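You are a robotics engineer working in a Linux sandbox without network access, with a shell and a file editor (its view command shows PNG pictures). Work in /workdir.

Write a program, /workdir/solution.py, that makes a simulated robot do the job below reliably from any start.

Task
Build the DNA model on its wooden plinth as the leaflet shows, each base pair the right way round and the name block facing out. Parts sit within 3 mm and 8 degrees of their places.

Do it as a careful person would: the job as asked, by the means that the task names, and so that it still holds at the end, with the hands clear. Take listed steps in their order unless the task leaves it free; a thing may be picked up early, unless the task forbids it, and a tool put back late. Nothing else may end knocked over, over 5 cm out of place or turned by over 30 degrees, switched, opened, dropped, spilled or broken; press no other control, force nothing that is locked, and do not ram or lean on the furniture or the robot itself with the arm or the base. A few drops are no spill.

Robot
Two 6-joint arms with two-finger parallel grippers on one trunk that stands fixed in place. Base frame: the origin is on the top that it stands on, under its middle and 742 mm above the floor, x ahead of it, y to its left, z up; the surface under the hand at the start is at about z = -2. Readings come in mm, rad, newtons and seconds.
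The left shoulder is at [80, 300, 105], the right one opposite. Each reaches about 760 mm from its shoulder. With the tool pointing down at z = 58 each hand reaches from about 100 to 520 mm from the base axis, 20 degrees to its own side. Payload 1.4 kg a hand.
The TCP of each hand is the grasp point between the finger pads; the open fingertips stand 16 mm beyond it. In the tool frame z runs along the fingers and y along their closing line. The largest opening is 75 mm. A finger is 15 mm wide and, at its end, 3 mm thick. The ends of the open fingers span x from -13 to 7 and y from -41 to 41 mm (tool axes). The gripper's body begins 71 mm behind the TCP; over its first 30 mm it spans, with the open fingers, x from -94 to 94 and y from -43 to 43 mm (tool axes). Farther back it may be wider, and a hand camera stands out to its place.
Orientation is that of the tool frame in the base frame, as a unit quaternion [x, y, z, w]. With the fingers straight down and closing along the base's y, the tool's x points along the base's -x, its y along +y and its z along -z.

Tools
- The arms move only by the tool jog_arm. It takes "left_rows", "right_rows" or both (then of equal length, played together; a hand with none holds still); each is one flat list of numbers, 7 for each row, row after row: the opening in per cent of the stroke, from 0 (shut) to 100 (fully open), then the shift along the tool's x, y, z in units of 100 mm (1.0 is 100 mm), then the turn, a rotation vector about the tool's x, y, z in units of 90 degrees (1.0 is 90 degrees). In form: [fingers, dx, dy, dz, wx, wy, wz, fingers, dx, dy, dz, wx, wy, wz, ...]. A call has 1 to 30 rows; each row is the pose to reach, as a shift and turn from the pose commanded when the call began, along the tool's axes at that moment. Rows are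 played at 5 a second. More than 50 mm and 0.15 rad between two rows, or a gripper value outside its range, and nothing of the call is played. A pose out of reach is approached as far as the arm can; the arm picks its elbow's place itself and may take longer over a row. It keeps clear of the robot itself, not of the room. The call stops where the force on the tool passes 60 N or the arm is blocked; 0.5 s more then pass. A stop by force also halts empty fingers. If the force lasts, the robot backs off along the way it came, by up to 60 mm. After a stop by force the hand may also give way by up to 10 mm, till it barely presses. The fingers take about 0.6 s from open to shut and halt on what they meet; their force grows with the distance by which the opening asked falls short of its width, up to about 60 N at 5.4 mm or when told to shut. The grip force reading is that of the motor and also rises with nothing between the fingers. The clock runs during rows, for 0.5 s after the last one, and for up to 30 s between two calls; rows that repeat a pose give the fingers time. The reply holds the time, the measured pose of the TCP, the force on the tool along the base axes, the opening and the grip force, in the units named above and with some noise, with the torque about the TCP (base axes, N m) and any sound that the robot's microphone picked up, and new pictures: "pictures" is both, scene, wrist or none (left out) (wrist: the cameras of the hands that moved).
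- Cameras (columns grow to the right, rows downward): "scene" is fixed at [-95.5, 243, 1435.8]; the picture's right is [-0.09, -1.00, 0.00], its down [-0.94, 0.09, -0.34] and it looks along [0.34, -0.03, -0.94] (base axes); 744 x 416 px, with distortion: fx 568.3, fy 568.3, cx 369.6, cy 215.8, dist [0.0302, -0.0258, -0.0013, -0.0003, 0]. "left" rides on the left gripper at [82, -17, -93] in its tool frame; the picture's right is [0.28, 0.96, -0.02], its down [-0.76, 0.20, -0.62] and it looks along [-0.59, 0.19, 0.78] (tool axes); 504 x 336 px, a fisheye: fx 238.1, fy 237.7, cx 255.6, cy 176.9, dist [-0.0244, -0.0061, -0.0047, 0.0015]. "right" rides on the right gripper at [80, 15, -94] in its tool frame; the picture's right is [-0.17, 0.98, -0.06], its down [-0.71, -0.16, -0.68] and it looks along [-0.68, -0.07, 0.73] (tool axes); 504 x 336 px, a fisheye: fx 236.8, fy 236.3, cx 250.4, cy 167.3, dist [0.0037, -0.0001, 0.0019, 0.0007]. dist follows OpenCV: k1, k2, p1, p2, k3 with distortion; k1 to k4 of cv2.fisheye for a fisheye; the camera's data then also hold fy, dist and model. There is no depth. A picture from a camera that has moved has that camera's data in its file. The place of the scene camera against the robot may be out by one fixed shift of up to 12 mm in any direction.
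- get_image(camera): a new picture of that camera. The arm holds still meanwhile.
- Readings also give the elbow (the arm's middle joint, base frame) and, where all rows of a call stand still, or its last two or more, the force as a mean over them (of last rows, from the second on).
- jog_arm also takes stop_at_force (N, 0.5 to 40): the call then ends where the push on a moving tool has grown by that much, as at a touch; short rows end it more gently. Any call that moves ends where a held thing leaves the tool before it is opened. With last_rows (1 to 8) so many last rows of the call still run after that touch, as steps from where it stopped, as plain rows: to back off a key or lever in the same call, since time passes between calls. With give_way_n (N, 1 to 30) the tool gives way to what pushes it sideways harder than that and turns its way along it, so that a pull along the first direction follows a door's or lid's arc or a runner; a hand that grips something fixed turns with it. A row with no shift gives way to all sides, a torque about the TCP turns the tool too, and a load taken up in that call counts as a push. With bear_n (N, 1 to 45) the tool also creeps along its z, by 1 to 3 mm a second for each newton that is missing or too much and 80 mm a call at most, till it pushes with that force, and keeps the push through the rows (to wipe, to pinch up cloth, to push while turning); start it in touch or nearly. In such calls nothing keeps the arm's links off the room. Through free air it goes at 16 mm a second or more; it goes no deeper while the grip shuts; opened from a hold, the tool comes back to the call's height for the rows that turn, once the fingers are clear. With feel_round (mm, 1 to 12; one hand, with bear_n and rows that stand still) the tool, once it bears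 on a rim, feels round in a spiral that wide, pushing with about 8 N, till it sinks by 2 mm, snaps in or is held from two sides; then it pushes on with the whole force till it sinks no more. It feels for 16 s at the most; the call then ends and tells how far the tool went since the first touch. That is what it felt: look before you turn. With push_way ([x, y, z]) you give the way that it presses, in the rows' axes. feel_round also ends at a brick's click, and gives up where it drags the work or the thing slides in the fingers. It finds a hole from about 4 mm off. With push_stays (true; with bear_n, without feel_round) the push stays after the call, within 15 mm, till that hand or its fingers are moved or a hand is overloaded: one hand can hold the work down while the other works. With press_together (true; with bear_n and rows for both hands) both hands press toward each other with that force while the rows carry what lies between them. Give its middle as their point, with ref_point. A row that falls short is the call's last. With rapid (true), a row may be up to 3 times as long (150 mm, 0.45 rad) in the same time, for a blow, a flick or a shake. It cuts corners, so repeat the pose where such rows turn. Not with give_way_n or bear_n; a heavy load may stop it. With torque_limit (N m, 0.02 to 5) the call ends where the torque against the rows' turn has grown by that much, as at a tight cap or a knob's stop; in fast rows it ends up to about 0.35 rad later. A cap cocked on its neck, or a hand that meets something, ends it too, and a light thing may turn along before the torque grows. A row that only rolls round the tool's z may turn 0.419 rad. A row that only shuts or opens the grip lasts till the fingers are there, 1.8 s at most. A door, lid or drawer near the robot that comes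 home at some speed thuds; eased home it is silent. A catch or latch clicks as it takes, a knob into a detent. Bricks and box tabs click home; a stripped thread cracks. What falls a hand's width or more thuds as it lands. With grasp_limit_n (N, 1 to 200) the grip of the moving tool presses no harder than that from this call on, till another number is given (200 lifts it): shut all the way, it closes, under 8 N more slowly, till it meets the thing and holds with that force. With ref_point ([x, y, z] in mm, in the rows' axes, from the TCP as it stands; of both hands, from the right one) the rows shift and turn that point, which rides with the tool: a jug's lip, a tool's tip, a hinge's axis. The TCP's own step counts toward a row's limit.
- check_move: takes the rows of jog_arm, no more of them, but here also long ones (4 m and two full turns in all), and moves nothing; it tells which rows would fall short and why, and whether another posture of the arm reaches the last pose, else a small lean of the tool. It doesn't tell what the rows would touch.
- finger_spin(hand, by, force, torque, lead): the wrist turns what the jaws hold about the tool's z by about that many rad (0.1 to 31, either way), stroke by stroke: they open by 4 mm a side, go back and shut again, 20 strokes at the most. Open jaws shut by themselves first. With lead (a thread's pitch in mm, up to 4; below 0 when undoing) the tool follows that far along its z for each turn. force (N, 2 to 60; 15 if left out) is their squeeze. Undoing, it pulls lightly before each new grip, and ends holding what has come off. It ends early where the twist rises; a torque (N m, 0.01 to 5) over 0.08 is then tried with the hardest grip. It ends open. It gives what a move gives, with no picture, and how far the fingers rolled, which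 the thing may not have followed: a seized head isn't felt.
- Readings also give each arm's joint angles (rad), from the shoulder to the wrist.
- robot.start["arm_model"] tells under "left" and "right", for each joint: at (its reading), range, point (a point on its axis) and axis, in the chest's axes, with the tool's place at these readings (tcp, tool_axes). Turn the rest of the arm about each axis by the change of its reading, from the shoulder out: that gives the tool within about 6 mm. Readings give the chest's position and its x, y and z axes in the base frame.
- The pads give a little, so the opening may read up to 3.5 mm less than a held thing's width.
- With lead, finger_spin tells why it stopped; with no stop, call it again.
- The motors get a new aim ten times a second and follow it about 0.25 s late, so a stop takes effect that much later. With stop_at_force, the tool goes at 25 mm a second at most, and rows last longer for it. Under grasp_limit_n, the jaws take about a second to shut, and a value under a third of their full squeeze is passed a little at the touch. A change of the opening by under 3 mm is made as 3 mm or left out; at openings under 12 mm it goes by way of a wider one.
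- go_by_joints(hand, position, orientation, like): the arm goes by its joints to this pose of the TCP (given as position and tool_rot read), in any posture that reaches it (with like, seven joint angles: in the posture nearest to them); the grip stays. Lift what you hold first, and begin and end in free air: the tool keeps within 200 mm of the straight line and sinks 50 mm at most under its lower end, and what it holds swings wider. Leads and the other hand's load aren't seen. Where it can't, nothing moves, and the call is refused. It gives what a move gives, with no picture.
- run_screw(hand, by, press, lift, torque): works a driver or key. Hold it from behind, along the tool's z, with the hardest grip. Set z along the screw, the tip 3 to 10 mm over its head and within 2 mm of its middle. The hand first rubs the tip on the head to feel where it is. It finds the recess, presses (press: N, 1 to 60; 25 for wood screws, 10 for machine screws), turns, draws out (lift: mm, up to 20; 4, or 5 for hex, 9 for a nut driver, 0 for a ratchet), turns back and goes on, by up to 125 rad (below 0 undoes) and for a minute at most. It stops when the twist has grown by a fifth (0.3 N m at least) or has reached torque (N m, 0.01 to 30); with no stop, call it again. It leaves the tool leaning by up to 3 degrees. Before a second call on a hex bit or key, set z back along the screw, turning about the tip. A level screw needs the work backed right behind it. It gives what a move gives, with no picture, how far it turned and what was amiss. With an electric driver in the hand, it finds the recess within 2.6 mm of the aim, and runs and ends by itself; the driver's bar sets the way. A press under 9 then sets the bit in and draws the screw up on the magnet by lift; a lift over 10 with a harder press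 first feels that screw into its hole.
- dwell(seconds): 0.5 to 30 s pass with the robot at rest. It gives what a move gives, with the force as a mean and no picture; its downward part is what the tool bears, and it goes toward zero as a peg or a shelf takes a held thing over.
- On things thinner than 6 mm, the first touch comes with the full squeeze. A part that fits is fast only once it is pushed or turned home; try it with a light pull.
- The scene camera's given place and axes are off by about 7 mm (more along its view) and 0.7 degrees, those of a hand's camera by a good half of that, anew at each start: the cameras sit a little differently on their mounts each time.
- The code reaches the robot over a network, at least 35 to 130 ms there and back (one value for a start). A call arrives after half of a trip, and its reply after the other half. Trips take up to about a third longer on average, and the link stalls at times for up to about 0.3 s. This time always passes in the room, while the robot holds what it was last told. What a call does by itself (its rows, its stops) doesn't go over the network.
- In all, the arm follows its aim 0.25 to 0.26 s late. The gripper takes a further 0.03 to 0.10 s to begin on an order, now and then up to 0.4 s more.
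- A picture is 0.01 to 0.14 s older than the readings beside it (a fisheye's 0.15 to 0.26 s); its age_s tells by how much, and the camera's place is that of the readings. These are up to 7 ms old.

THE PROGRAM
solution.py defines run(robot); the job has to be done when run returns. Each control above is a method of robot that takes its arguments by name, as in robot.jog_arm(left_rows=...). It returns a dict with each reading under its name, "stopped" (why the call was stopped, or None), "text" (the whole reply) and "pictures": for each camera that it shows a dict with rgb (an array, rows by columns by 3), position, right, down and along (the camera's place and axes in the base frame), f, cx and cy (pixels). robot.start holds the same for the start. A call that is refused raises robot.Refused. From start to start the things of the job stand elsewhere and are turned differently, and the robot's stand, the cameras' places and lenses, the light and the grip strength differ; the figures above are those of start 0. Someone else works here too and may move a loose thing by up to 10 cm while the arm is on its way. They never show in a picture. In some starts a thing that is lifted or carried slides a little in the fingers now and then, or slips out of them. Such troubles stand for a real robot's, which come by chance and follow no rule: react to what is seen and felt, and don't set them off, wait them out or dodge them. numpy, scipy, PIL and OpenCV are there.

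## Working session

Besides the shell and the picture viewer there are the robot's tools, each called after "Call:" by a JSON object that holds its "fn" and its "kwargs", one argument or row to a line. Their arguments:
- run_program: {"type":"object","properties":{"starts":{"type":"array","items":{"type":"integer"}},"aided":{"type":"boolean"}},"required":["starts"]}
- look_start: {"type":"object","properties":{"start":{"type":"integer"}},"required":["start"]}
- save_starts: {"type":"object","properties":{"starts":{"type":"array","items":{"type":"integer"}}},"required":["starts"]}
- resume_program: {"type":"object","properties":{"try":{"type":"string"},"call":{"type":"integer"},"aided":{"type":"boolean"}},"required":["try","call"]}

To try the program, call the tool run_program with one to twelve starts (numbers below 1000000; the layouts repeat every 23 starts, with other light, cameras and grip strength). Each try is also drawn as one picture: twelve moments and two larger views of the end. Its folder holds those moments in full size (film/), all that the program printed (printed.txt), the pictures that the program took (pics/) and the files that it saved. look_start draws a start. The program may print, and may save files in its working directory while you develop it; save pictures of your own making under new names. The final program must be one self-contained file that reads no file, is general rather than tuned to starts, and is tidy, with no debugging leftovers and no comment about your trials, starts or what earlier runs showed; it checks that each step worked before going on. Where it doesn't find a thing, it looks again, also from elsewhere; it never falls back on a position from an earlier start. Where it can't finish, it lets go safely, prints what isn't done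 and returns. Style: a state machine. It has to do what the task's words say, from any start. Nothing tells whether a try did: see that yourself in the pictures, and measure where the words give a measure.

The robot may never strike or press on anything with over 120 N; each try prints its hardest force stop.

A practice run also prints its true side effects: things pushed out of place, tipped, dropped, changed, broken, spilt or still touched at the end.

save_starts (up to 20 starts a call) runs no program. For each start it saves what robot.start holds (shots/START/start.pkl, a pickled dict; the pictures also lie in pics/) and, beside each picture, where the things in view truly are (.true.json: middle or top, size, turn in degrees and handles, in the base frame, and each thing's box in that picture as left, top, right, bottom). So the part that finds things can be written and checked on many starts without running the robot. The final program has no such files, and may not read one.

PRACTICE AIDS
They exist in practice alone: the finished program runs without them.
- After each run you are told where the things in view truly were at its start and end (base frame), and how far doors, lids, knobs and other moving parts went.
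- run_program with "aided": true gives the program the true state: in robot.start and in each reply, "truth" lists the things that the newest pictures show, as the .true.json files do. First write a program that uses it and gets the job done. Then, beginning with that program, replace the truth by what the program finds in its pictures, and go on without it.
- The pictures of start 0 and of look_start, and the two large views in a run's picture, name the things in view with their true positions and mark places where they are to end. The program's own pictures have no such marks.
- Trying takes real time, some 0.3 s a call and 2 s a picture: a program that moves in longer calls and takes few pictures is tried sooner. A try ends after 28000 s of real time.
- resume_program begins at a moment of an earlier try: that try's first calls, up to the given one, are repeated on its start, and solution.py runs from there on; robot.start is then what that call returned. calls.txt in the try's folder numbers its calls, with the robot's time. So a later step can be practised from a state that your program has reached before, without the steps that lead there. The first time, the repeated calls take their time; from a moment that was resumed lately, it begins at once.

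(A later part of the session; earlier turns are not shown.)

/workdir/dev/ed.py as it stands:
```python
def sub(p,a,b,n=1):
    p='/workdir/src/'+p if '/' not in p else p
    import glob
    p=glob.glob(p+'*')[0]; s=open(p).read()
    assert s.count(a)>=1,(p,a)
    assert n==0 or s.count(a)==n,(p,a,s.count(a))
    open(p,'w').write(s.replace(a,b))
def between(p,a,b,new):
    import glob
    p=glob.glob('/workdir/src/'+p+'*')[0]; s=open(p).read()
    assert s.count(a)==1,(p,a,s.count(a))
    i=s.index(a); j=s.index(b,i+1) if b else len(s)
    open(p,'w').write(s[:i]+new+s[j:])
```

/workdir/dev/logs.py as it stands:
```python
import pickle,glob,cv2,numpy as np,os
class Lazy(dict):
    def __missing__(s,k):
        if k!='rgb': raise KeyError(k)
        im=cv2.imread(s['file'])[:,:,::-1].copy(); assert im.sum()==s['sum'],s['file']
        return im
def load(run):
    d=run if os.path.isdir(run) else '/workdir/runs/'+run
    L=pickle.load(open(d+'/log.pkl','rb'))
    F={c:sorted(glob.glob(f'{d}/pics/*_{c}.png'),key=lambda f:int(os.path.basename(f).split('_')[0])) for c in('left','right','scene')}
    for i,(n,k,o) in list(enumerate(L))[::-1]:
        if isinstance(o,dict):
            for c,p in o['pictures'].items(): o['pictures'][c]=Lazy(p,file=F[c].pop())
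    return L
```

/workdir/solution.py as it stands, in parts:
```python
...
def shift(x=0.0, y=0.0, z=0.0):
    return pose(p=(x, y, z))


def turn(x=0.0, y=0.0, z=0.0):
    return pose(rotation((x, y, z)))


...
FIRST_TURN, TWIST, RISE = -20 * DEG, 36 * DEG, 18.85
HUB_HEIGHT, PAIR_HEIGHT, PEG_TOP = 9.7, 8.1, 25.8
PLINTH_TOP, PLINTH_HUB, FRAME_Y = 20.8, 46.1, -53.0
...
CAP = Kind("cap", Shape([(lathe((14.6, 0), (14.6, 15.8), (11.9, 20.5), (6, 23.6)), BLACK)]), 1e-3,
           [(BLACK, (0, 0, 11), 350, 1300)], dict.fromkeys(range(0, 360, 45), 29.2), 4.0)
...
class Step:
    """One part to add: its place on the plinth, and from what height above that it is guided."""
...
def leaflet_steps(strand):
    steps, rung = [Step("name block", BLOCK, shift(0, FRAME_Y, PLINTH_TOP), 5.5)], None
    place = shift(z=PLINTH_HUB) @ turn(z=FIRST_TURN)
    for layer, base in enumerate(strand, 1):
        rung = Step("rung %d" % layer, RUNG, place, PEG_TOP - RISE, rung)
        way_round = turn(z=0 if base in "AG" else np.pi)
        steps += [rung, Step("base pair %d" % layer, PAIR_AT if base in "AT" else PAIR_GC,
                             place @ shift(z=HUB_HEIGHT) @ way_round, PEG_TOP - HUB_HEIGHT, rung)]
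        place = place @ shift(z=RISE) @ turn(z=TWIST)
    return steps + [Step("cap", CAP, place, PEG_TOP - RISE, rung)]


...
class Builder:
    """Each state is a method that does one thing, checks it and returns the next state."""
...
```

```bash
cd /workdir && cat src/j_leaflet.py src/l_plan.py; cat dev/rec.py
```

```text
# ---------------------------------------------------------------------------
# What takes several pictures to find: the leaflet's board and the pale name block
# ---------------------------------------------------------------------------

BOARD_LEAN = 30 * DEG
BOARD = Shape([(np.array(rectangle(0, 190, -200, 200, 0) + rectangle(143, 150, -200, 200, 250)), WHITE)])
# Its coloured drawings, to the left of its middle and up its slope.
DRAWINGS = np.array([(152, 216), (74, 209), (-2, 206), (-75, 202), (-150, 198), (154, 117), (78, 115),
                     (2, 115), (-75, 114), (-151, 112), (157, 29), (78, 25), (-16, 36), (-131, 48)])


def colourfulness(rgb):
    return (5.3 - 6 * rgb.min(-1) / np.maximum(rgb.max(-1), 0.05)).clip(0, 1)


def find_leaflet(world, looks):
    """The board's pose and size that put colour on its drawings and none beside them."""
    side = np.r_[DRAWINGS[:, 0], DRAWINGS[:, 0] + 39, DRAWINGS[:, 0] - 39]
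    slope = np.tile(DRAWINGS[:, 1], 3)
    probes = np.c_[slope * np.sin(BOARD_LEAN), side, slope * np.cos(BOARD_LEAN)]
    weights = np.repeat([1.0, -0.5, -0.5], len(DRAWINGS)) / len(DRAWINGS)
    corner, cell, counts = np.array([300, -620, world.floor]), 8.0, np.array([80, 155, 30])
    cells = corner + cell * np.indices(counts).reshape(3, counts[0], -1).transpose(1, 2, 0)
    colour, views = 0.0, 1.0
    for look in looks:
        seen, rgb = look.sample(cells)
        colour, views = colour + seen * colourfulness(rgb), views + seen
    colour = (colour / views).reshape(counts)

    chance = np.random.default_rng(0)
    guesses = chance.uniform((380, -400, -0.45, 0.9), (700, 400, 0.45, 1.2), (60000, 4))
    for reach in (8, 5, 3, 0):
        T = poses(about(2, guesses[:, 2]), np.c_[guesses[:, :2], np.full(len(guesses), corner[2])])
        places = (apply(T, probes * guesses[:, 3, None, None]) - corner) / cell
        scores = map_coordinates(colour, places.transpose(2, 0, 1), order=1) @ weights
        best = np.argsort(-scores)[:60]
        found = (T[best[0]], guesses[best[0], 3], scores[best[0]])
        guesses = np.repeat(guesses[best], 50, axis=0)
        guesses += chance.normal(size=guesses.shape) * reach * (1, 1, 0.005, 0.004)
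    return found


def block_guesses(world, looks):
    """The places where edges like those of the name block's top show best, and how well."""
    cell, size = 1.5, world.size
    corner = np.array([0, -850, world.floor + BLOCK.shape.high[2] * size])
    cells = corner + cell * np.indices((480, 1130, 1))[..., 0].transpose(1, 2, 0)
    edges, views = np.zeros(cells.shape[:2], complex), np.full(cells.shape[:2], 0.7)
    for look in looks:
        middle = (look.camera()[:2, 3] - corner[:2]) / cell
        near = tuple(slice(max(int(m - 340), 0), int(m + 340)) for m in middle)
        seen, rgb = look.sample(cells[near])
        shade = np.log(cv2.GaussianBlur(rgb.mean(2), (0, 0), 0.7).clip(0.05))
        slope = cv2.Sobel(shade, -1, 0, 1) / 8 + 1j * cv2.Sobel(shade, -1, 1, 0) / 8
        pale = cv2.erode((1 - colourfulness(rgb)) * (shade > -1.4), np.ones((5, 5), np.uint8))
        edges[near] += seen * pale * slope ** 2 / (np.abs(slope) ** 2 + 0.05 ** 2)
        views[near] += seen
    edges /= views
    half = BLOCK.shape.high[:2] * size
    offsets = cell * (np.indices((65, 65)).transpose(1, 2, 0) - 32)
    best, best_yaw = np.zeros(views.shape), np.zeros(views.shape)
    for yaw in np.arange(0, 180, 4) * DEG:
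        outside, score = np.abs(offsets @ about(2, yaw)[:2, :2]) - half, 1.0
        along = (edges * np.exp(-2j * yaw)).real.astype(np.float32)
        for axis, evidence in enumerate((along, -along)):
            line = np.exp(-(outside[..., axis] / 1.5) ** 2)
            edge = line * (outside[..., 1 - axis] < -1)
            blank = line * (np.abs(outside[..., 1 - axis] - 9) < 4) + 0.1 * (outside.max(2) < -4.5)
            shown = cv2.filter2D(evidence.clip(0), -1, edge / edge.sum() - blank / blank.sum())
            score = score * np.sqrt(shown.clip(0))
        best, best_yaw = np.maximum(best, score), np.where(score > best, yaw, best_yaw)
    best *= world.is_open(cells[..., :2].reshape(-1, 2)).reshape(best.shape)
    for _ in range(6):
        peak = np.unravel_index(best.argmax(), best.shape)
        yield shift(*cells[peak][:2], world.floor) @ turn(z=best_yaw[peak]), best[peak]
        best[np.linalg.norm(cells - cells[peak], axis=2) < 14] = 0.0


def find_block(world, looks, ruled_out):
    """The name block's pose, or None."""
    found, best = None, 0.035
    loose = np.diag(spread((1.5, 1.5, 0.5), (0.2, 0.2, 2)) ** 2)
    for guess, score in block_guesses(world, looks):
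        if any(np.linalg.norm(guess[:2, 3] - place) < 8 for place in ruled_out):
            continue
        fits = [Fit(look.picture, [(BLOCK.shape, inverse(look.camera()) @ guess, world.size), *look.seen_scene],
                    0, look.camera()[2, :3], loose) for look in looks]
        score *= sum((fit.quality - 0.4) * fit.count for fit in fits) / (30 + sum(fit.count for fit in fits))
        DEBUG("block guess", guess[:2, 3], score)
        if score > best:
            found, best = guess, score
    return found


def lettering(look, block):
    """The long side (-1 or 1) that the block turns to the camera, and how dark its middle is."""
    T = inverse(look.hand.camera.pose()) @ block.pose()
    side = np.sign(inverse(T)[1, 3])
    x, z = np.meshgrid(np.arange(-31, 32.0), np.arange(8, 15.0))
    face = np.stack([x, np.full(x.shape, side * BLOCK.shape.high[1]), z], -1) * look.world.size
    shade = look.picture.sample(look.picture.pixels(apply(T, face))).mean(2)
    return side, 1 - shade[np.abs(x) < 13].mean() / shade[np.abs(x) > 21].mean()


def slot_in(look, cap):
    """The turn of the slot in the cap's underside, and how well a dark slot matches the picture."""
    T, size = inverse(look.hand.camera.pose()) @ cap.pose(), look.world.size
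    grid = np.mgrid[-26:26.1:0.5, -26:26.1:0.5, 0:1][..., 0].transpose(1, 2, 0)
    shade = look.picture.sample(look.picture.pixels(apply(T, grid * size))).mean(2)
    shade = cv2.GaussianBlur(shade.astype(float), (0, 0), 1.2)
    face = grid[26:-26, 26:-26]
    disc = (np.linalg.norm(face, axis=2) < 12.5) / (np.linalg.norm(face, axis=2) < 12.5).sum()
    variance = cv2.filter2D(shade ** 2, -1, disc) - cv2.filter2D(shade, -1, disc) ** 2
    matches = {}
    for yaw in np.arange(-90, 90, 2) * DEG:
        outside = ((np.abs(face @ about(2, yaw))[..., :2] - (8.3, 5.4)).max(2) / 0.8).clip(-1, 1)
        pattern = outside - (outside * disc).sum()
        match = cv2.filter2D(shade, -1, pattern * disc) / np.sqrt((pattern ** 2 * disc).sum() * (variance + 1e-5))
        matches[yaw] = match[26:-26, 26:-26].max()
    return max(matches.items(), key=lambda item: item[1])


# ---------------------------------------------------------------------------
# Choosing the part, the hand and the grip
# ---------------------------------------------------------------------------

LEANS = np.arange(-45, 46, 5) * DEG
JAW_PLAY, MOST_ROLL = 13.0, 1.93
PICK_HOVER, SEAT_HOVER = 34.0, 18.0


def grips_of(kind, size):
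    """The jaws' poses on a part, for each of its turns and each lean about the closing line."""
    turns = about(2, np.array(list(kind.grips))[:, None] * DEG)
    grips = poses(turns @ DOWN[:3, :3] @ about(1, LEANS), np.zeros(3)) @ shift(z=-12)
    lowest = apply(grips, FINGERS[1].corners[:8])[..., 2].min(-1)
    grips[..., 2, 3] += kind.tip_height * size - lowest
    return grips


def sized(T, size):
    return pose(T, T[:3, 3] * size)


def seat_of(world, step):
    """Where a step's part has to go, on the model as it truly stands."""
    if step.under is None:
        return world.plinth.pose() @ sized(step.place, world.size)
    return step.under.part.pose() @ sized(inverse(step.under.place) @ step.place, world.size)


class Move:
    """A hand takes a part with a grip, to a step's seat or else to a spot on the table."""

    def __init__(self, hand, part, grip, width, twin_turn, step=None, spot=None):
        self.hand, self.part, self.grip, self.width = hand, part, grip, width
        self.twin_turn, self.step, self.spot = twin_turn, step, spot
        self.attempts = 0


class Planner:
    """Weighs the ways to get on with a step. Costs are arrays over a part's grips."""

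    RELAY_COST = 5.0

    def __init__(self, world):
        self.world = world

    def costs(self, hand, kind, place, rise, hover, **room):
        """What it costs to have the open jaws on a part at a place, from rise up to hover above it."""
        size, room = self.world.size, Room(self.world, hand, other_at_rest=True, **room)
        places = np.array([shift(z=z) @ place for z in (2.0, rise, hover)])[:, None, None]
        postures, leans = hand.reach(places, grips_of(kind, size))
        costs = (leans[1] / (2 * DEG)) ** 2 + (leans[2] / (15 * DEG)) ** 2
        costs += (LEANS / DEG / (20 if kind is BLOCK else 35)) ** 2
        costs += 0.2 * postures[1, ..., 5] ** 2 + 2 * (1.1 - postures[1, ..., 2]).clip(0)
        costs[(leans[:2].max(0) > 14.5 * DEG) | (np.abs(postures[..., 5]).max(0) > MOST_ROLL)] = np.inf
        for row, width in enumerate(kind.grips.values()):
            able = np.flatnonzero(costs[row] < np.inf)
            if len(able):
                beads = arm_beads(hand, postures[::2, row, able].reshape(-1, 6),
                                  hand_beads(hand, width * size + JAW_PLAY, 7))
                beads[..., 3] += 5 * (beads[..., 3] > 0)
                gap = room.clearance(beads, 7).reshape(2, -1).min(0)
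                blocked = (gap < 1.5) | (room.headroom(beads[:len(able)]) < 1.0)
                costs[row, able] += np.where(blocked, np.inf, (7 - gap) / 3)
        return costs

    def pick_costs(self, hand, part, place=None, **room):
        place = part.pose() if place is None else place
        return self.costs(hand, part.kind, place, 0.0, PICK_HOVER, ignore=part, **room)

    @staticmethod
    def twins(kind):
        """By how many of its grips' turns a part may be turned without it mattering."""
        turns = np.array(list(kind.grips)) * DEG
        return np.flatnonzero(np.abs(wrap(turns, kind.fit_symmetry)) < 0.01)

    def join(self, hand, part, pick, put, **goal):
        """The cost and the move for the best grip, given the costs at its two ends."""
        kind, twins = part.kind, self.twins(part.kind)
        costs = np.array([pick + np.roll(put, twin, axis=0) for twin in twins])
        twin, row, lean = np.unravel_index(costs.argmin(), costs.shape)
        width = list(kind.grips.values())[row] * self.world.size
        return costs.min(), Move(hand, part, grips_of(kind, self.world.size)[row, lean], width,
                                 list(kind.grips)[twins[twin]] * DEG, **goal)

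    def hemmed_in(self):
        """The loose parts that no hand could take once the helix stands."""
        world = self.world
        return [part for part in world.parts if part.parent is world.table and part.kind.grips
                and not any(self.pick_costs(hand, part, model_built=True).min() < 6 for hand in world.hands)]

    def spots(self, part, hands):
        """Free poses for a part on the table, the best for these hands first."""
        world = self.world
        places = np.mgrid[120:560:20, -700:701:20].reshape(2, -1).T
        reach = cdist(places, [hand.arm.kin.base[:2] for hand in hands])
        fit = (world.is_table(places) & (np.abs(reach - 350) < 190).all(1)
               & (np.linalg.norm(places - world.plinth.pose()[:2, 3], axis=1) > 140))
        places, yaws = np.c_[places[fit], np.full(fit.sum(), world.floor)], np.arange(0, 360, 30) * DEG
        spots = poses(about(2, yaws), places[:, None]).reshape(-1, 4, 4)
        beads = np.vstack([part.shape.beads(14) * world.size, (0, 0, 8, 22)])
        gap = Room(world, hands[0], part, other_at_rest=True).clearance(carried(spots, beads), 25)
        costs = np.repeat((((reach[fit] - 350) / 100) ** 2).sum(1), len(yaws)) - gap / 5
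        costs += np.linalg.norm(spots[:, :3, 3] - part.pose()[:3, 3], axis=1) / 300
        costs += np.random.default_rng(part.relays).exponential(1.5, len(costs))
        return [spots[k] for k in np.argsort(costs) if gap[k] > 8]

    def relay(self, part, picks, seats):
        """The best move to a spot from which the part can be taken on; picks and seats are by hand."""
        options = [(np.inf, None)]
        routes = sorted(((picks[a].min() + seats[b].min(), a, b) for a in picks for b in seats),
                        key=lambda route: route[0])
        for least, first, second in routes:
            if least + 1 >= min(option[0] for option in options):
                break
            for count, spot in enumerate(self.spots(part, (first, second))[:120]):
                onward = self.pick_costs(second, part, spot, model_built=True)
                cost, move = self.join(first, part, picks[first], self.pick_costs(first, part, spot), spot=spot)
                options.append((cost + self.join(second, part, onward, seats[second])[0], move))
                if min(option[0] for option in options) < least + 0.5 + count / 6:
                    break
        return min(options, key=lambda option: option[0])

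    def refuge(self, hand, part):
        """A spot where a hand can stand the part that it holds."""
        room, fingers = Room(self.world, hand), hand_beads(hand, hand.arm.gap + JAW_PLAY, 7)
        for spot in self.spots(part, [hand])[:400]:
            postures, leans = hand.reach(np.array([spot, shift(z=PICK_HOVER) @ spot]), inverse(part.local))
            if (leans.max() < 4 * DEG and np.abs(postures[:, 5]).max() < MOST_ROLL
                    and room.clearance(arm_beads(hand, postures, fingers), 16).min() > 15):
                return spot
        raise Setback("there is no free spot for the %s" % part.kind.name)

    def clear_away(self, part):
        picks = {hand: self.pick_costs(hand, part) for hand in self.world.hands}
        return self.relay(part, picks, {hand: np.zeros_like(picks[hand]) for hand in picks})[1]

    def supply(self, step, parts):
        """The best move of one of the parts to the step's seat, or toward it; or None."""
        world, seat = self.world, seat_of(self.world, step)
        entry = step.entry * world.size
        seats = {hand: self.costs(hand, step.kind, seat, entry - 2, entry + SEAT_HOVER) for hand in world.hands}
        picks = {part: {hand: self.pick_costs(hand, part) for hand in world.hands} for part in parts}
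        for part, hand in itertools.product(parts, world.hands):
            picks[part][hand] += np.linalg.norm((part.pose() - seat)[:2, 3]) / 300 + 2 / (1 + part.sightings)
        best = min((self.join(hand, part, picks[part][hand], seats[hand], step=step)
                    for part in parts for hand in world.hands if part.turn_known),
                   key=lambda option: option[0], default=(np.inf, None))
        ideal = min(costs.min() for costs in seats.values())
        for part in sorted(parts, key=lambda part: min(costs.min() for costs in picks[part].values())):
            surcharge = self.RELAY_COST * (1 + 3 * part.relays)
            if ideal + min(costs.min() for costs in picks[part].values()) + surcharge + 2 < best[0]:
                cost, move = self.relay(part, picks[part], seats)
                if cost + surcharge < best[0]:
                    DEBUG("relay cost", cost, "direct", best[0], "ideal", ideal)
                    return move
        DEBUG("direct cost", best[0], "ideal", ideal)
        return best[1] if best[0] < np.inf else None




import pickle, traceback, time
np.set_printoptions(precision=2,suppress=True,linewidth=200)
def DEBUG(*a):
    f=lambda x: f'{x[:3]} {x[3:]/DEG}' if isinstance(x,np.ndarray) and x.shape==(6,) else f'{x:.2f}' if isinstance(x,float) else x
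    x=''
    if a[0] in('approach','align','insert','released'):
        m=BUILDER.move; lk=BUILDER.body.looks[-1]; q=lambda p:(lambda f:f'{f.quality:.2f}/{f.count}' if f else '-')(lk.fits.get(p) or lk.misfits.get(p))+'!'*(p not in lk.fits)
        x=f'F {m.hand.arm.force} q {q(m.part)} {q(m.step.under.part if m.step and m.step.under else BUILDER.world.plinth)}'
    print(f'  [{len(REC.log)-1}]',*map(f,a),x)
def _wrap(cls,name,before):
    old=getattr(cls,name)
    def new(self,*a,**k): before(self,*a,**k); return old(self,*a,**k)
    setattr(cls,name,new)
def _b(s): global BUILDER; BUILDER=s
_wrap(Builder,'run',_b)
def _a(s):
    m=s.move; G=m.grip
    print(f'[{len(REC.log)-1}] t={REC.last["clock"]:.0f} MOVE',m.hand.arm.side,m.part.kind.name,m.part.pose()[:3,3].round(),'->',m.step.name if m.step else m.spot[:2,3].round(),f'w {m.width:.1f} lean {np.arcsin(G[2,0])/DEG:.0f}')
_wrap(Builder,'approach',_a)
_wrap(World,'lose',lambda s,p:DEBUG('LOSE',p.kind.name,p.pose()[:3,3].round(),p.sightings))
_wrap(World,'add',lambda s,k,T,*a:len(REC.log)>8 and DEBUG('ADD',k.name,T[:3,3].round(),tilt_of(T)/DEG))
_wrap(Builder,'search',lambda s:DEBUG('SEARCH',[k.name for k in s.missing()]))
class Rec:
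    def __init__(s,robot):
        s.r=robot; s.log=[]; s.start=robot.start; s.Refused=robot.Refused; s.add('start',{},robot.start); s.last=robot.start
    def add(s,n,k,o):
        if isinstance(o,dict): o={**o,'pictures':{c:{a:b for a,b in p.items() if a!='rgb'}|{'sum':int(np.asarray(p['rgb']).sum())} for c,p in (o.get('pictures') or {}).items()}}
        s.log.append((n,k,o))
    def __getattr__(s,n):
        def f(**k):
            try: o=getattr(s.r,n)(**k)
            except s.Refused as e:
                s.add(n,k,str(e)); print('REFUSED',n,e); raise
            s.add(n,k,o)
            if 'clock' in o: s.last=o
            if o.get('stopped'): print('STOPPED',len(s.log)-1,o['stopped'])
            for l in o.get('text','').split('\n'):
                if not l.startswith(('clock','left_','right_','chest','left joints','right joints')) and '.png' not in l and l.strip(): print('  TEXT',len(s.log)-1,l[:200])
            return o
        return f
_run=run
def run(robot):
    global REC
    import sys
    REC=R=Rec(robot); so=sys.stdout; sys.stdout=f=open('trace.txt','w')
    try: _run(R)
    except Exception: print(traceback.format_exc())
    finally: pickle.dump(R.log,open('log.pkl','wb')); sys.stdout=so; f.close()
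    L=open('trace.txt').read().split('\n'); print(sum('MOVE' in l for l in L),'moves',sum('Setback' in l for l in L),'setbacks;',L[-2][:70])
```

```bash
cd /workdir && cat src/k_room.py src/g_arm.py; cat dev/mk.sh dev/keep.sh dev/dry.py
```

```text
# ---------------------------------------------------------------------------
# Room to move
# ---------------------------------------------------------------------------


def string(start, end, radius, count):
    """Balls (x, y, z, radius) from one point to another; the points may be arrays of points."""
    shares = np.linspace(0, 1, count)[:, None]
    points = np.asarray(start, float)[..., None, :] * (1 - shares) + np.asarray(end)[..., None, :] * shares
    return np.concatenate([points, np.full(points.shape[:-1] + (1,), float(radius))], -1)


MAST = Shape([(lathe((62, 0), (62, 75), (45, 150), (45, 600)), BLACK)])
ARM_FOOT = Shape([(box(-45, 45, -105, 105, 0, 22), BLACK), (lathe((52, 0), (58, 135)), BLACK)])
WHOLE_HELIX = Shape([(lathe((66, PLINTH_HUB), (66, 235)), PURPLE)])
GRIPPER_BODY = np.vstack([string((x, -33, -80), (x, 33, -80), 19, 4) for x in (-14, -34, -54, -74)]
                         + [string((-44, 0, -110), (-44, 0, -166), 38, 3)])


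def hand_beads(hand, gap, spacing):
    """Balls that cover the gripper and its camera, in the jaws' frame."""
    camera = hand.camera.local[:3, 3]
    return np.vstack([GRIPPER_BODY, string((-10, 0, -118), camera - 12 * UP, 14, 5),
                      np.r_[camera + (6, 0, -10), 25]]
                     + [FINGERS[side].beads(spacing) + (0, side * gap / 2, 0, 0) for side in FINGERS])


def carried(T, beads):
    radii = np.broadcast_to(beads[:, 3:], T.shape[:-2] + (len(beads), 1))
    return np.concatenate([apply(T, beads[:, :3]), radii], -1)


def arm_beads(hand, postures, riders):
    """Balls that cover the arm in each posture, with those that ride on its jaws."""
    T, points, axes = hand.chain(postures)
    _, shoulder, elbow, wrist, centre, _ = np.moveaxis(points, -2, 0)
    along = unit(wrist - elbow)
    crook = elbow + 14 * along + 58 * np.cross(along, axes[..., 2, :])
    return np.concatenate([string(0.35 * shoulder + 0.65 * elbow, elbow, 50, 4), string(crook, wrist, 44, 9),
                           string(wrist, centre - 45 * axes[..., 4, :], 40, 3), carried(T, riders)], -2)


class Room:
    """All that one hand has to keep clear of."""

    def __init__(self, world, hand, ignore=None, other_at_rest=False, model_built=False):
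        self.hand, self.floor = hand, world.floor
        self.things = [(part.shape, part.pose(), world.size) for part in world.parts
                       if part is not ignore and part.parent is not hand.jaws]
        self.things += [(MAST, np.eye(4), 1.0)]
        self.things += [(ARM_FOOT, shift(*each.arm.kin.base[:2]), 1.0) for each in world.hands]
        if world.leaflet:
            self.things.append((BOARD, world.leaflet[0] @ shift(-10), world.leaflet[1]))
        if model_built and world.plinth:
            self.things.append((WHOLE_HELIX, world.plinth.pose(), world.size))
        self.peak = max((apply(part.pose(), UP * part.shape.high[2] * world.size) for part in world.parts
                         if part.built_in and part.kind is not BLOCK), key=lambda p: p[2], default=-99 * UP)
        other = world.other(hand)
        self.other = arm_beads(other, other.rest if other_at_rest else other.arm.read,
                               hand_beads(other, other.arm.gap, 40))

    def clearance(self, beads, enough):
        """For each row of balls, the least gap to any thing, up to what is enough."""
        least = np.full(len(beads), float(enough))
        rows, flat = np.repeat(np.arange(len(beads)), beads.shape[1]), beads.reshape(-1, 4)
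        low, high = (flat[:, :3] - flat[:, 3:]).min(0), (flat[:, :3] + flat[:, 3:]).max(0)
        for shape, T, size in self.things:
            if np.linalg.norm(T[:3, 3] - T[:3, 3].clip(low, high)) > shape.reach * size + enough:
                continue
            local = apply(inverse(T), flat[:, :3]) / size
            outside = np.linalg.norm(local - local.clip(shape.low, shape.high), axis=1)
            near = np.flatnonzero(outside * size - flat[:, 3] < least[rows])
            if len(near):
                gaps = np.maximum(shape.distance(local[near]), outside[near] - 1e3 * (outside[near] == 0))
                np.minimum.at(least, rows[near], gaps * size - flat[near, 3])
        gaps = (cdist(flat[:, :3], self.other[:, :3]) - self.other[:, 3]).min(1) - flat[:, 3]
        return np.minimum(least, gaps.reshape(beads.shape[:2]).min(1) - 25)

    def headroom(self, beads):
        return (beads[..., 2] - beads[..., 3]).min(-1) - self.floor

    def berth(self, beads):
        """The gap to a wide column round the helix, which the least touch may topple."""
        outside = np.linalg.norm(beads[..., :2] - self.peak[:2], axis=-1) - 88
        return (np.maximum(outside, beads[..., 2] - self.peak[2]) - beads[..., 3]).min(-1)

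    def gaps(self, postures, riders, enough):
        """For each posture: the clearance, the headroom and the berth."""
        beads = arm_beads(self.hand, postures, riders)
        return np.c_[self.clearance(beads, enough), self.headroom(beads), self.berth(beads)]


class Route:
    """Seeks a smooth way for an arm to a goal posture.

    A way is a Bezier curve in bearing, radius, height and the share of the hand's turn.
    """

    MARGIN = 18.0
    LOWEST, HIGHEST = (-2.4, 20, 0, 0), (2.4, 680, 520, 1)

    def __init__(self, room, goal, riders):
        self.room, self.hand, self.riders = room, room.hand, riders
        self.ends = np.array([self.hand.arm.aim, goal])
        jaws = self.hand.chain(self.ends)[0]
        x, y = (jaws[:, :2, 3] - self.hand.arm.kin.base[:2]).T
        self.start, self.end = np.c_[np.arctan2(y, x), np.hypot(x, y), jaws[:, 2, 3], (0, 1)]
        self.attitude, change = jaws[0, :3, :3], jaws[1, :3, :3] @ jaws[0, :3, :3].T
        by_joints = np.diff(self.ends[:, 0] - self.ends[:, 5])[0]
        yaw = np.arctan2(change[1, 0] - change[0, 1], change[0, 0] + change[1, 1])
        self.yaw = by_joints + wrap(yaw - by_joints)
        self.tilt = rotation_vector(about(2, -self.yaw) @ change)
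        self.gaps_at_ends = room.gaps(self.ends, riders, self.MARGIN)

    def curve(self, handles):
        """Points along a curve at even distances, and those distances."""
        t = np.linspace(0, 1, 100)[:, None]
        fine = ((1 - t) ** 3 * self.start + t ** 3 * self.end
                + 3 * t * (1 - t) * ((1 - t) * handles[0] + t * handles[1]))
        steps = np.diff(fine, axis=0) * (1, 1, 1, 100 * (abs(self.yaw) + np.linalg.norm(self.tilt)))
        steps[:, 0] *= fine[1:, 1]
        gone = np.r_[0, np.cumsum(np.linalg.norm(steps, axis=1) + 1e-6)]
        marks = np.linspace(0, gone[-1], int(gone[-1] / 15) + 2)
        return np.array([np.interp(marks, gone, column) for column in fine.T]), marks

    def postures(self, bearing, radius, z, share):
        kin = self.hand.arm.kin
        R = about(2, self.yaw * share) @ Rotation.from_rotvec(np.outer(share, self.tilt)).as_matrix()
        p = np.c_[kin.base[0] + radius * np.cos(bearing), kin.base[1] + radius * np.sin(bearing), z]
        return self.hand.posture_for(poses(R @ self.attitude, p))[0].clip(
            np.minimum(kin.low + 0.04, self.ends.min(0)), np.maximum(kin.high - 0.04, self.ends.max(0)))

    def weigh(self, handles, to_beat):
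        """A way's cost, whether it is safe, and its postures. Short, low and roomy ways are cheap."""
        points, marks = self.curve(handles)
        cost = marks[-1] * (1 + points[2].mean() / 200)
        if cost > to_beat:
            return np.inf, False, None
        postures = self.postures(*points)
        if np.abs(np.diff(postures, axis=0)).max() > 0.5 or postures[:, 2].min() < 0.1:
            return np.inf, False, None
        from_ends = np.array([marks, marks[::-1]])[..., None]
        wanted = (self.gaps_at_ends[:, None] + from_ends * (0.3, 0.3, 0.1)).min(0).clip(None, self.MARGIN)
        lack = (wanted - self.room.gaps(postures, self.riders, self.MARGIN)).clip(0)
        return cost + (lack ** 2).sum(0) @ (10, 10, 2), (lack <= 1 + 0.3 * wanted.clip(0))[:, :2].all(), postures

    def find(self):
        """The postures of the best way found, or None."""
        chance = np.random.default_rng(0)
        handles = self.start + np.c_[[1 / 3, 2 / 3]] * (self.end - self.start)
        least, safe, postures = self.weigh(handles, np.inf)
        for trial in range(700):
            if safe and trial >= 90:
                break
            stir = chance.normal(0, (0.2, 70, 60, 0.4), (2, 4))
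            if trial < 30 or (trial % 2 and not safe):
                detour = stir + (0, chance.normal(-50, 160), chance.exponential(150), 0)
                tried = self.start + np.sort(chance.uniform(-0.4, 1.4, (2, 1)).clip(0, 1), 0) * (self.end - self.start)
                tried += chance.uniform() * detour
            else:
                tried = handles + chance.uniform(0.1, 0.7) * stir
            tried = tried.clip(self.LOWEST, self.HIGHEST)
            outcome = self.weigh(tried, least if safe else np.inf)
            if (not outcome[1], outcome[0]) < (not safe, least):
                handles, (least, safe, postures) = tried, outcome
        DEBUG("route", trial, np.r_[self.gaps_at_ends[:, 2], self.room.gaps(postures, self.riders, 18).min(0)].round()) if postures is not None and (trial > 90 or self.room.gaps(postures, self.riders, 18)[:, 2].min() < min(16, *self.gaps_at_ends[:, 2]) - 8) else 0
        return [*postures[1:-1], self.ends[1]] if safe else None


# ---------------------------------------------------------------------------
# Driving an arm
# ---------------------------------------------------------------------------

FULL_GAP = 75.0
DOWN = np.diag([-1.0, 1.0, -1.0, 1.0])


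class Arm:
    """Keeps one arm's readings and the posture it was last told, and turns postures into rows."""

    # Friction leaves each joint about this far short of its aim.
    STICKING = np.array([1.8, 4.8, 4.6, 4.5, 2.6, 2.3]) * 1e-3

    def __init__(self, robot, side):
        self.robot, self.side = robot, side
        self.kin = Kinematics(robot.start, side)
        self.note(robot.start)
        self.aim, self.lag, self.opening = self.read, np.zeros(6), FULL_GAP
        self.in_step = False

    def note(self, reply):
        quaternion = reply[self.side + "_tool_rot"]
        self.tool = pose(Rotation.from_quat(quaternion).as_matrix(), reply[self.side + "_position"])
        self.read = self.kin.solve(self.tool)[0]
        self.gap = reply[self.side + "_finger_gap"]
        self.force = np.array(reply[self.side + "_contact_force"], float)

    def get_in_step(self):
        """Rows count from the commanded pose; only a move to an absolute pose makes it known."""
        for margin in (0.05, 0.15, 0.3):
            posture = self.read.clip(self.kin.low + margin, self.kin.high - margin)
            T = self.kin.tool(posture)
            try:
                reply = self.robot.go_by_joints(
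                    hand=self.side, position=T[:3, 3].tolist(),
                    orientation=Rotation.from_matrix(T[:3, :3]).as_quat().tolist())
            except self.robot.Refused:
                continue
            self.note(reply)
            self.in_step = not reply["stopped"]
            self.aim = posture if self.in_step else self.read
            return

    def paced(self, postures, stride):
        """The way through the postures, in rows of at most stride mm that start and end gently."""
        corners = np.vstack([self.aim, postures])
        shares = np.linspace(0, 1, 9)[1:, None, None]
        fine = corners[:-1] + shares * np.diff(corners, axis=0)
        fine = np.vstack([self.aim, fine.transpose(1, 0, 2).reshape(-1, 6)])
        T = self.kin.tool(fine)
        step = np.maximum(np.linalg.norm(np.diff(T[:, :3, 3], axis=0), axis=1),
                          200 * np.linalg.norm(np.diff(T[:, :3, :3], axis=0), axis=(1, 2)))
        gone = np.r_[0.0, np.cumsum(step + 1e-9)]
        for count in itertools.count(1):
            speeds = np.minimum(np.arange(1, count + 1), np.arange(count, 0, -1)).clip(0, 3) / 3
            if speeds.sum() * stride >= gone[-1]:
                break
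        marks = np.cumsum(speeds) / speeds.sum() * gone[-1]
        return list(np.transpose([np.interp(marks, gone, joint) for joint in fine.T]))

    def rows(self, script):
        back, rows = inverse(self.kin.tool(self.aim)), []
        for posture, opening in script:
            twist = to_twist(back @ self.kin.tool(posture))
            rows += [100 * opening / FULL_GAP, *twist[:3] / 100, *twist[3:] / (90 * DEG)]
        return [float(value) for value in rows]

    def played(self, script, reply):
        self.note(reply)
        for posture, self.opening in script:
            self.lag = (self.lag + posture - self.aim).clip(-self.STICKING, self.STICKING)
            self.aim = posture
        if reply["stopped"]:
            self.aim, self.in_step = self.read, False


def play(robot, scripts, look=False):
    """Plays a list of (posture, opening) on each arm at once, and returns the last reply."""
    length = max(len(script) for script in scripts.values())
    for first in range(0, length, 30):
        pieces = {arm: (script + script[-1:] * length)[first:min(first + 30, length)]
                  for arm, script in scripts.items()}
        call = {"pictures": "wrist"} if look and first + 30 >= length else {}
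        reply = robot.jog_arm(**call, **{arm.side + "_rows": arm.rows(pieces[arm]) for arm in pieces})
        for arm in pieces:
            arm.played(pieces[arm], reply)
        if reply["stopped"]:
            break
    return reply


cd /workdir; cat src/*.py dev/rec.py > solution.py; python -c "import ast;ast.parse(open('solution.py').read())"; cp solution.py /tmp/last_solution.py
cd /workdir; n=$(ls runs | tail -1 | cut -d_ -f1); for d in runs/${n}_*; do cp -n solution.py $d/; done; echo $n
# dry.py RUN...: survey from a log, then the planner and the moves against a perfect robot
import os,sys,glob,time,traceback,io
os.environ['OMP_NUM_THREADS']=os.environ['OPENBLAS_NUM_THREADS']='1'
sys.path.insert(0,'/workdir/dev')
from logs import load
for f in sorted(glob.glob('/workdir/src/*.py'))+['/workdir/dev/rec.py']: exec(compile(open(f).read(),f,'exec'))
class All(dict):
    def __contains__(s,k): return True
def dry(run):
    global REC
    L=load(run)
    class R:
        start=last=L[0][2]; log=[0]
        class Refused(Exception): pass
    REC=R; B=Builder(R); body=B.body; W=B.world
    for n,k,o in L[1:]:
        for h in W.hands:
            a=h.arm; old=a.read; a.note(o); a.lag=(a.lag+a.read-old).clip(-a.STICKING,a.STICKING); h.follow()
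            if a.side in o['pictures']: body.looks.append(Look(W,h,o['pictures'][a.side]))
        if len(body.looks)>=(22 if '007' in run else 12): break
    for h in W.hands: h.arm.get_in_step=lambda:0; h.arm.in_step=True; h.linkage.values[6:12]=0
    body.looks[-1].fits=All(); R.pics=R.rows=0
    def perform(scripts,look=False):
        R.log.append(0); R.pics+=look
        for h,s in scripts.items():
            a=h.arm; T=a.kin.tool(np.array([a.aim]+[x[0] for x in s])); R.rows+=len(s)
            for A,C in zip(T,T[1:]):
                t=to_twist(inverse(A)@C); assert np.linalg.norm(t[:3])<50 and np.linalg.norm(t[3:])<.15,t
            a.note=lambda r:0; a.played(s,{"stopped":None}); a.read=a.aim-a.lag*.7; a.gap=a.opening or B.move.width-1; h.follow()
    body.perform=perform; B.read_lettering=lambda b,s:(body.view(b.pose()[:3,3]+np.outer(s,b.pose()[:3,1]),np.outer(s,b.pose()[:3,1]),np.ones(len(s)),190),(-1,True))[1]
    globals()["slot_in"]=lambda l,c:(.7,.9); B.MOST_SETBACKS=1; B.MOST_SEARCHES=1
    so=sys.stdout; sys.stdout=f=io.StringIO(); t=time.time()
    try: B.run()
    except Exception: print(traceback.format_exc())
    sys.stdout=so; T=f.getvalue().split('\n'); open('/workdir/view/dry_'+os.path.basename(run)+'.txt','w').write('\n'.join(T))
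    print(run[-11:],f't {time.time()-t:.0f} moves',sum('MOVE' in l for l in T),'pics',R.pics,'rows',R.rows,'worst',max([float(l.split()[3]) for l in T if 'direct cost' in l]+[0]),[l[:90] for l in T if 'Setback' in l or 'not found' in l],T[-3][:100] if not T[-2] else T[-2][:40],flush=True)
for r in sys.argv[1:]: dry(r)
```

```bash
cd /workdir && ls runs | tail -12; ls runs/012_start6 | head -20; cat runs/012_start6/printed.txt | tail -40 | cut -c1-260; nproc
```

```text
010_start11
010_start12
010_start4
010_start6
010_start7
010_start9
011_start10
011_start6
012_start10
012_start3
012_start4
012_start6
calls.txt
film
film.png
log.pkl
pics
printed.txt
solution.py
trace.txt
34 moves 12 setbacks; Not done: cap.
2
```

```bash
cd /workdir && PYTHONPATH=dev python - <<'E'
from ed import *
sub('c_','''    return steps + [Step("cap", CAP, place, PEG_TOP - RISE, rung)]''','''    return steps + [Step("cap", CAP, rung.place @ shift(z=RISE), PEG_TOP - RISE, rung)]''')
E
cat > dev/cap_test.py <<'E'
def leaflet_steps(strand):
    return [Step("cap", CAP, shift(z=PLINTH_HUB) @ turn(z=FIRST_TURN-TWIST), 6.6)]
Builder.MOST_SETBACKS=1
E
cat src/*.py dev/rec.py dev/cap_test.py > solution.py; python -c "import ast;ast.parse(open('solution.py').read())"
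```

```text
(no output)
```

Call:
{"fn": "run_program", "kwargs": {
  "starts": [6,15],
  "aided": true
}}

```text
start 6: the program ran to its end; ended at 263 s after 104 calls; force stops 0; side effects: dna knob is still touched; picture: runs/013_start6/film.png
truly, at the start (base frame, mm): model plinth middle [294.0, 204.0, 24.0], turned -96.0 degrees; name block middle [433.0, -141.0, 7.0], turned -2.0 degrees; backbone rung middle [260.0, 353.0, 10.0], turned -4.0 degrees; green and red base pair middle [383.0, -96.0, 1.0], turned 175.0 degrees; backbone rung middle [410.0, 398.0, 10.0], turned -74.0 degrees; green and red base pair middle [479.0, 79.0, 1.0], turned 5.0 degrees; backbone rung middle [217.0, 424.0, 10.0], turned -1.0 degrees; yellow and blue base pair middle [422.0, -38.0, 1.0], turned 1.0 degrees; backbone rung middle [357.0, 521.0, 10.0], turned -160.0 degrees; yellow and blue base pair middle [214.0, -97.0, 1.0], turned -2.0 degrees; backbone rung middle [424.0, 206.0, 10.0], turned -72.0 degrees; yellow and blue base pair middle [199.0, -45.0, 1.0], turned -2.0 degrees; backbone rung middle [532.0, 369.0, 10.0], turned 176.0 degrees; green and red base pair middle [281.0, 73.0, 1.0], turned -4.0 degrees; backbone rung middle [249.0, 668.0, 10.0], turned -48.0 degrees; green and red base pair middle [408.0, 29.0, 1.0], turned 9.0 degrees
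truly, at the end (base frame, mm): model plinth middle [294.0, 204.0, 24.0], turned -95.0 degrees; name block middle [433.0, -141.0, 7.0], turned -2.0 degrees; backbone rung middle [260.0, 353.0, 10.0], turned -4.0 degrees; green and red base pair middle [383.0, -96.0, 1.0], turned 175.0 degrees; backbone rung middle [410.0, 398.0, 10.0], turned -74.0 degrees; green and red base pair middle [479.0, 79.0, 1.0], turned 5.0 degrees; backbone rung middle [217.0, 424.0, 10.0], turned -1.0 degrees; yellow and blue base pair middle [422.0, -38.0, 1.0], turned 1.0 degrees; backbone rung middle [357.0, 521.0, 10.0], turned -160.0 degrees; yellow and blue base pair middle [214.0, -97.0, 1.0], turned -2.0 degrees; backbone rung middle [424.0, 206.0, 10.0], turned -72.0 degrees; yellow and blue base pair middle [199.0, -45.0, 1.0], turned -2.0 degrees; backbone rung middle [532.0, 369.0, 10.0], turned 176.0 degrees; green and red base pair middle [281.0, 73.0, 1.0], turned -4.0 degrees; backbone rung middle [249.0, 668.0, 10.0], turned -48.0 degrees; green and red base pair middle [408.0, 29.0, 1.0], turned 9.0 degrees
3 moves 2 setbacks; Not done: cap.

start 15: the program ran to its end; ended at 271 s after 111 calls; force stops 0; side effects: dna knob is still touched; picture: runs/013_start15/film.png
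truly, at the start (base frame, mm): model plinth middle [244.0, 171.0, 16.0], turned -86.0 degrees; name block middle [386.0, -198.0, 0.0], turned 15.0 degrees; backbone rung middle [96.0, 444.0, 3.0], turned 3.0 degrees; green and red base pair middle [233.0, 23.0, -6.0], turned -169.0 degrees; backbone rung middle [279.0, 381.0, 3.0], turned -23.0 degrees; green and red base pair middle [248.0, -158.0, -6.0], turned 27.0 degrees; backbone rung middle [402.0, 666.0, 3.0], turned -122.0 degrees; yellow and blue base pair middle [366.0, -124.0, -6.0], turned -175.0 degrees; backbone rung middle [183.0, 588.0, 3.0], turned 119.0 degrees; yellow and blue base pair middle [381.0, 34.0, -6.0], turned -16.0 degrees; backbone rung middle [389.0, 145.0, 3.0], turned -61.0 degrees; yellow and blue base pair middle [332.0, 3.0, -6.0], turned 175.0 degrees; backbone rung middle [411.0, 337.0, 3.0], turned -114.0 degrees; green and red base pair middle [148.0, -46.0, -6.0], turned -3.0 degrees; backbone rung middle [516.0, 434.0, 3.0], turned 17.0 degrees; green and red base pair middle [376.0, -37.0, -6.0], turned 10.0 degrees
truly, at the end (base frame, mm): model plinth middle [172.0, 394.0, 23.0], turned -2.0 degrees; name block middle [386.0, -198.0, 0.0], turned 15.0 degrees; backbone rung middle [91.0, 456.0, 3.0], turned 5.0 degrees; green and red base pair middle [233.0, 23.0, -6.0], turned -169.0 degrees; backbone rung middle [255.0, 395.0, 9.0], turned -73.0 degrees; green and red base pair middle [248.0, -158.0, -6.0], turned 27.0 degrees; backbone rung middle [402.0, 666.0, 3.0], turned -122.0 degrees; yellow and blue base pair middle [366.0, -124.0, -6.0], turned -175.0 degrees; backbone rung middle [183.0, 588.0, 3.0], turned 119.0 degrees; yellow and blue base pair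 middle [381.0, 34.0, -6.0], turned -16.0 degrees; backbone rung middle [389.0, 145.0, 3.0], turned -61.0 degrees; yellow and blue base pair middle [332.0, 3.0, -6.0], turned 175.0 degrees; backbone rung middle [411.0, 337.0, 3.0], turned -114.0 degrees; green and red base pair middle [148.0, -46.0, -6.0], turned -3.0 degrees; backbone rung middle [516.0, 434.0, 3.0], turned 17.0 degrees; green and red base pair middle [376.0, -37.0, -6.0], turned 10.0 degrees
3 moves 2 setbacks; Not done: cap.
```

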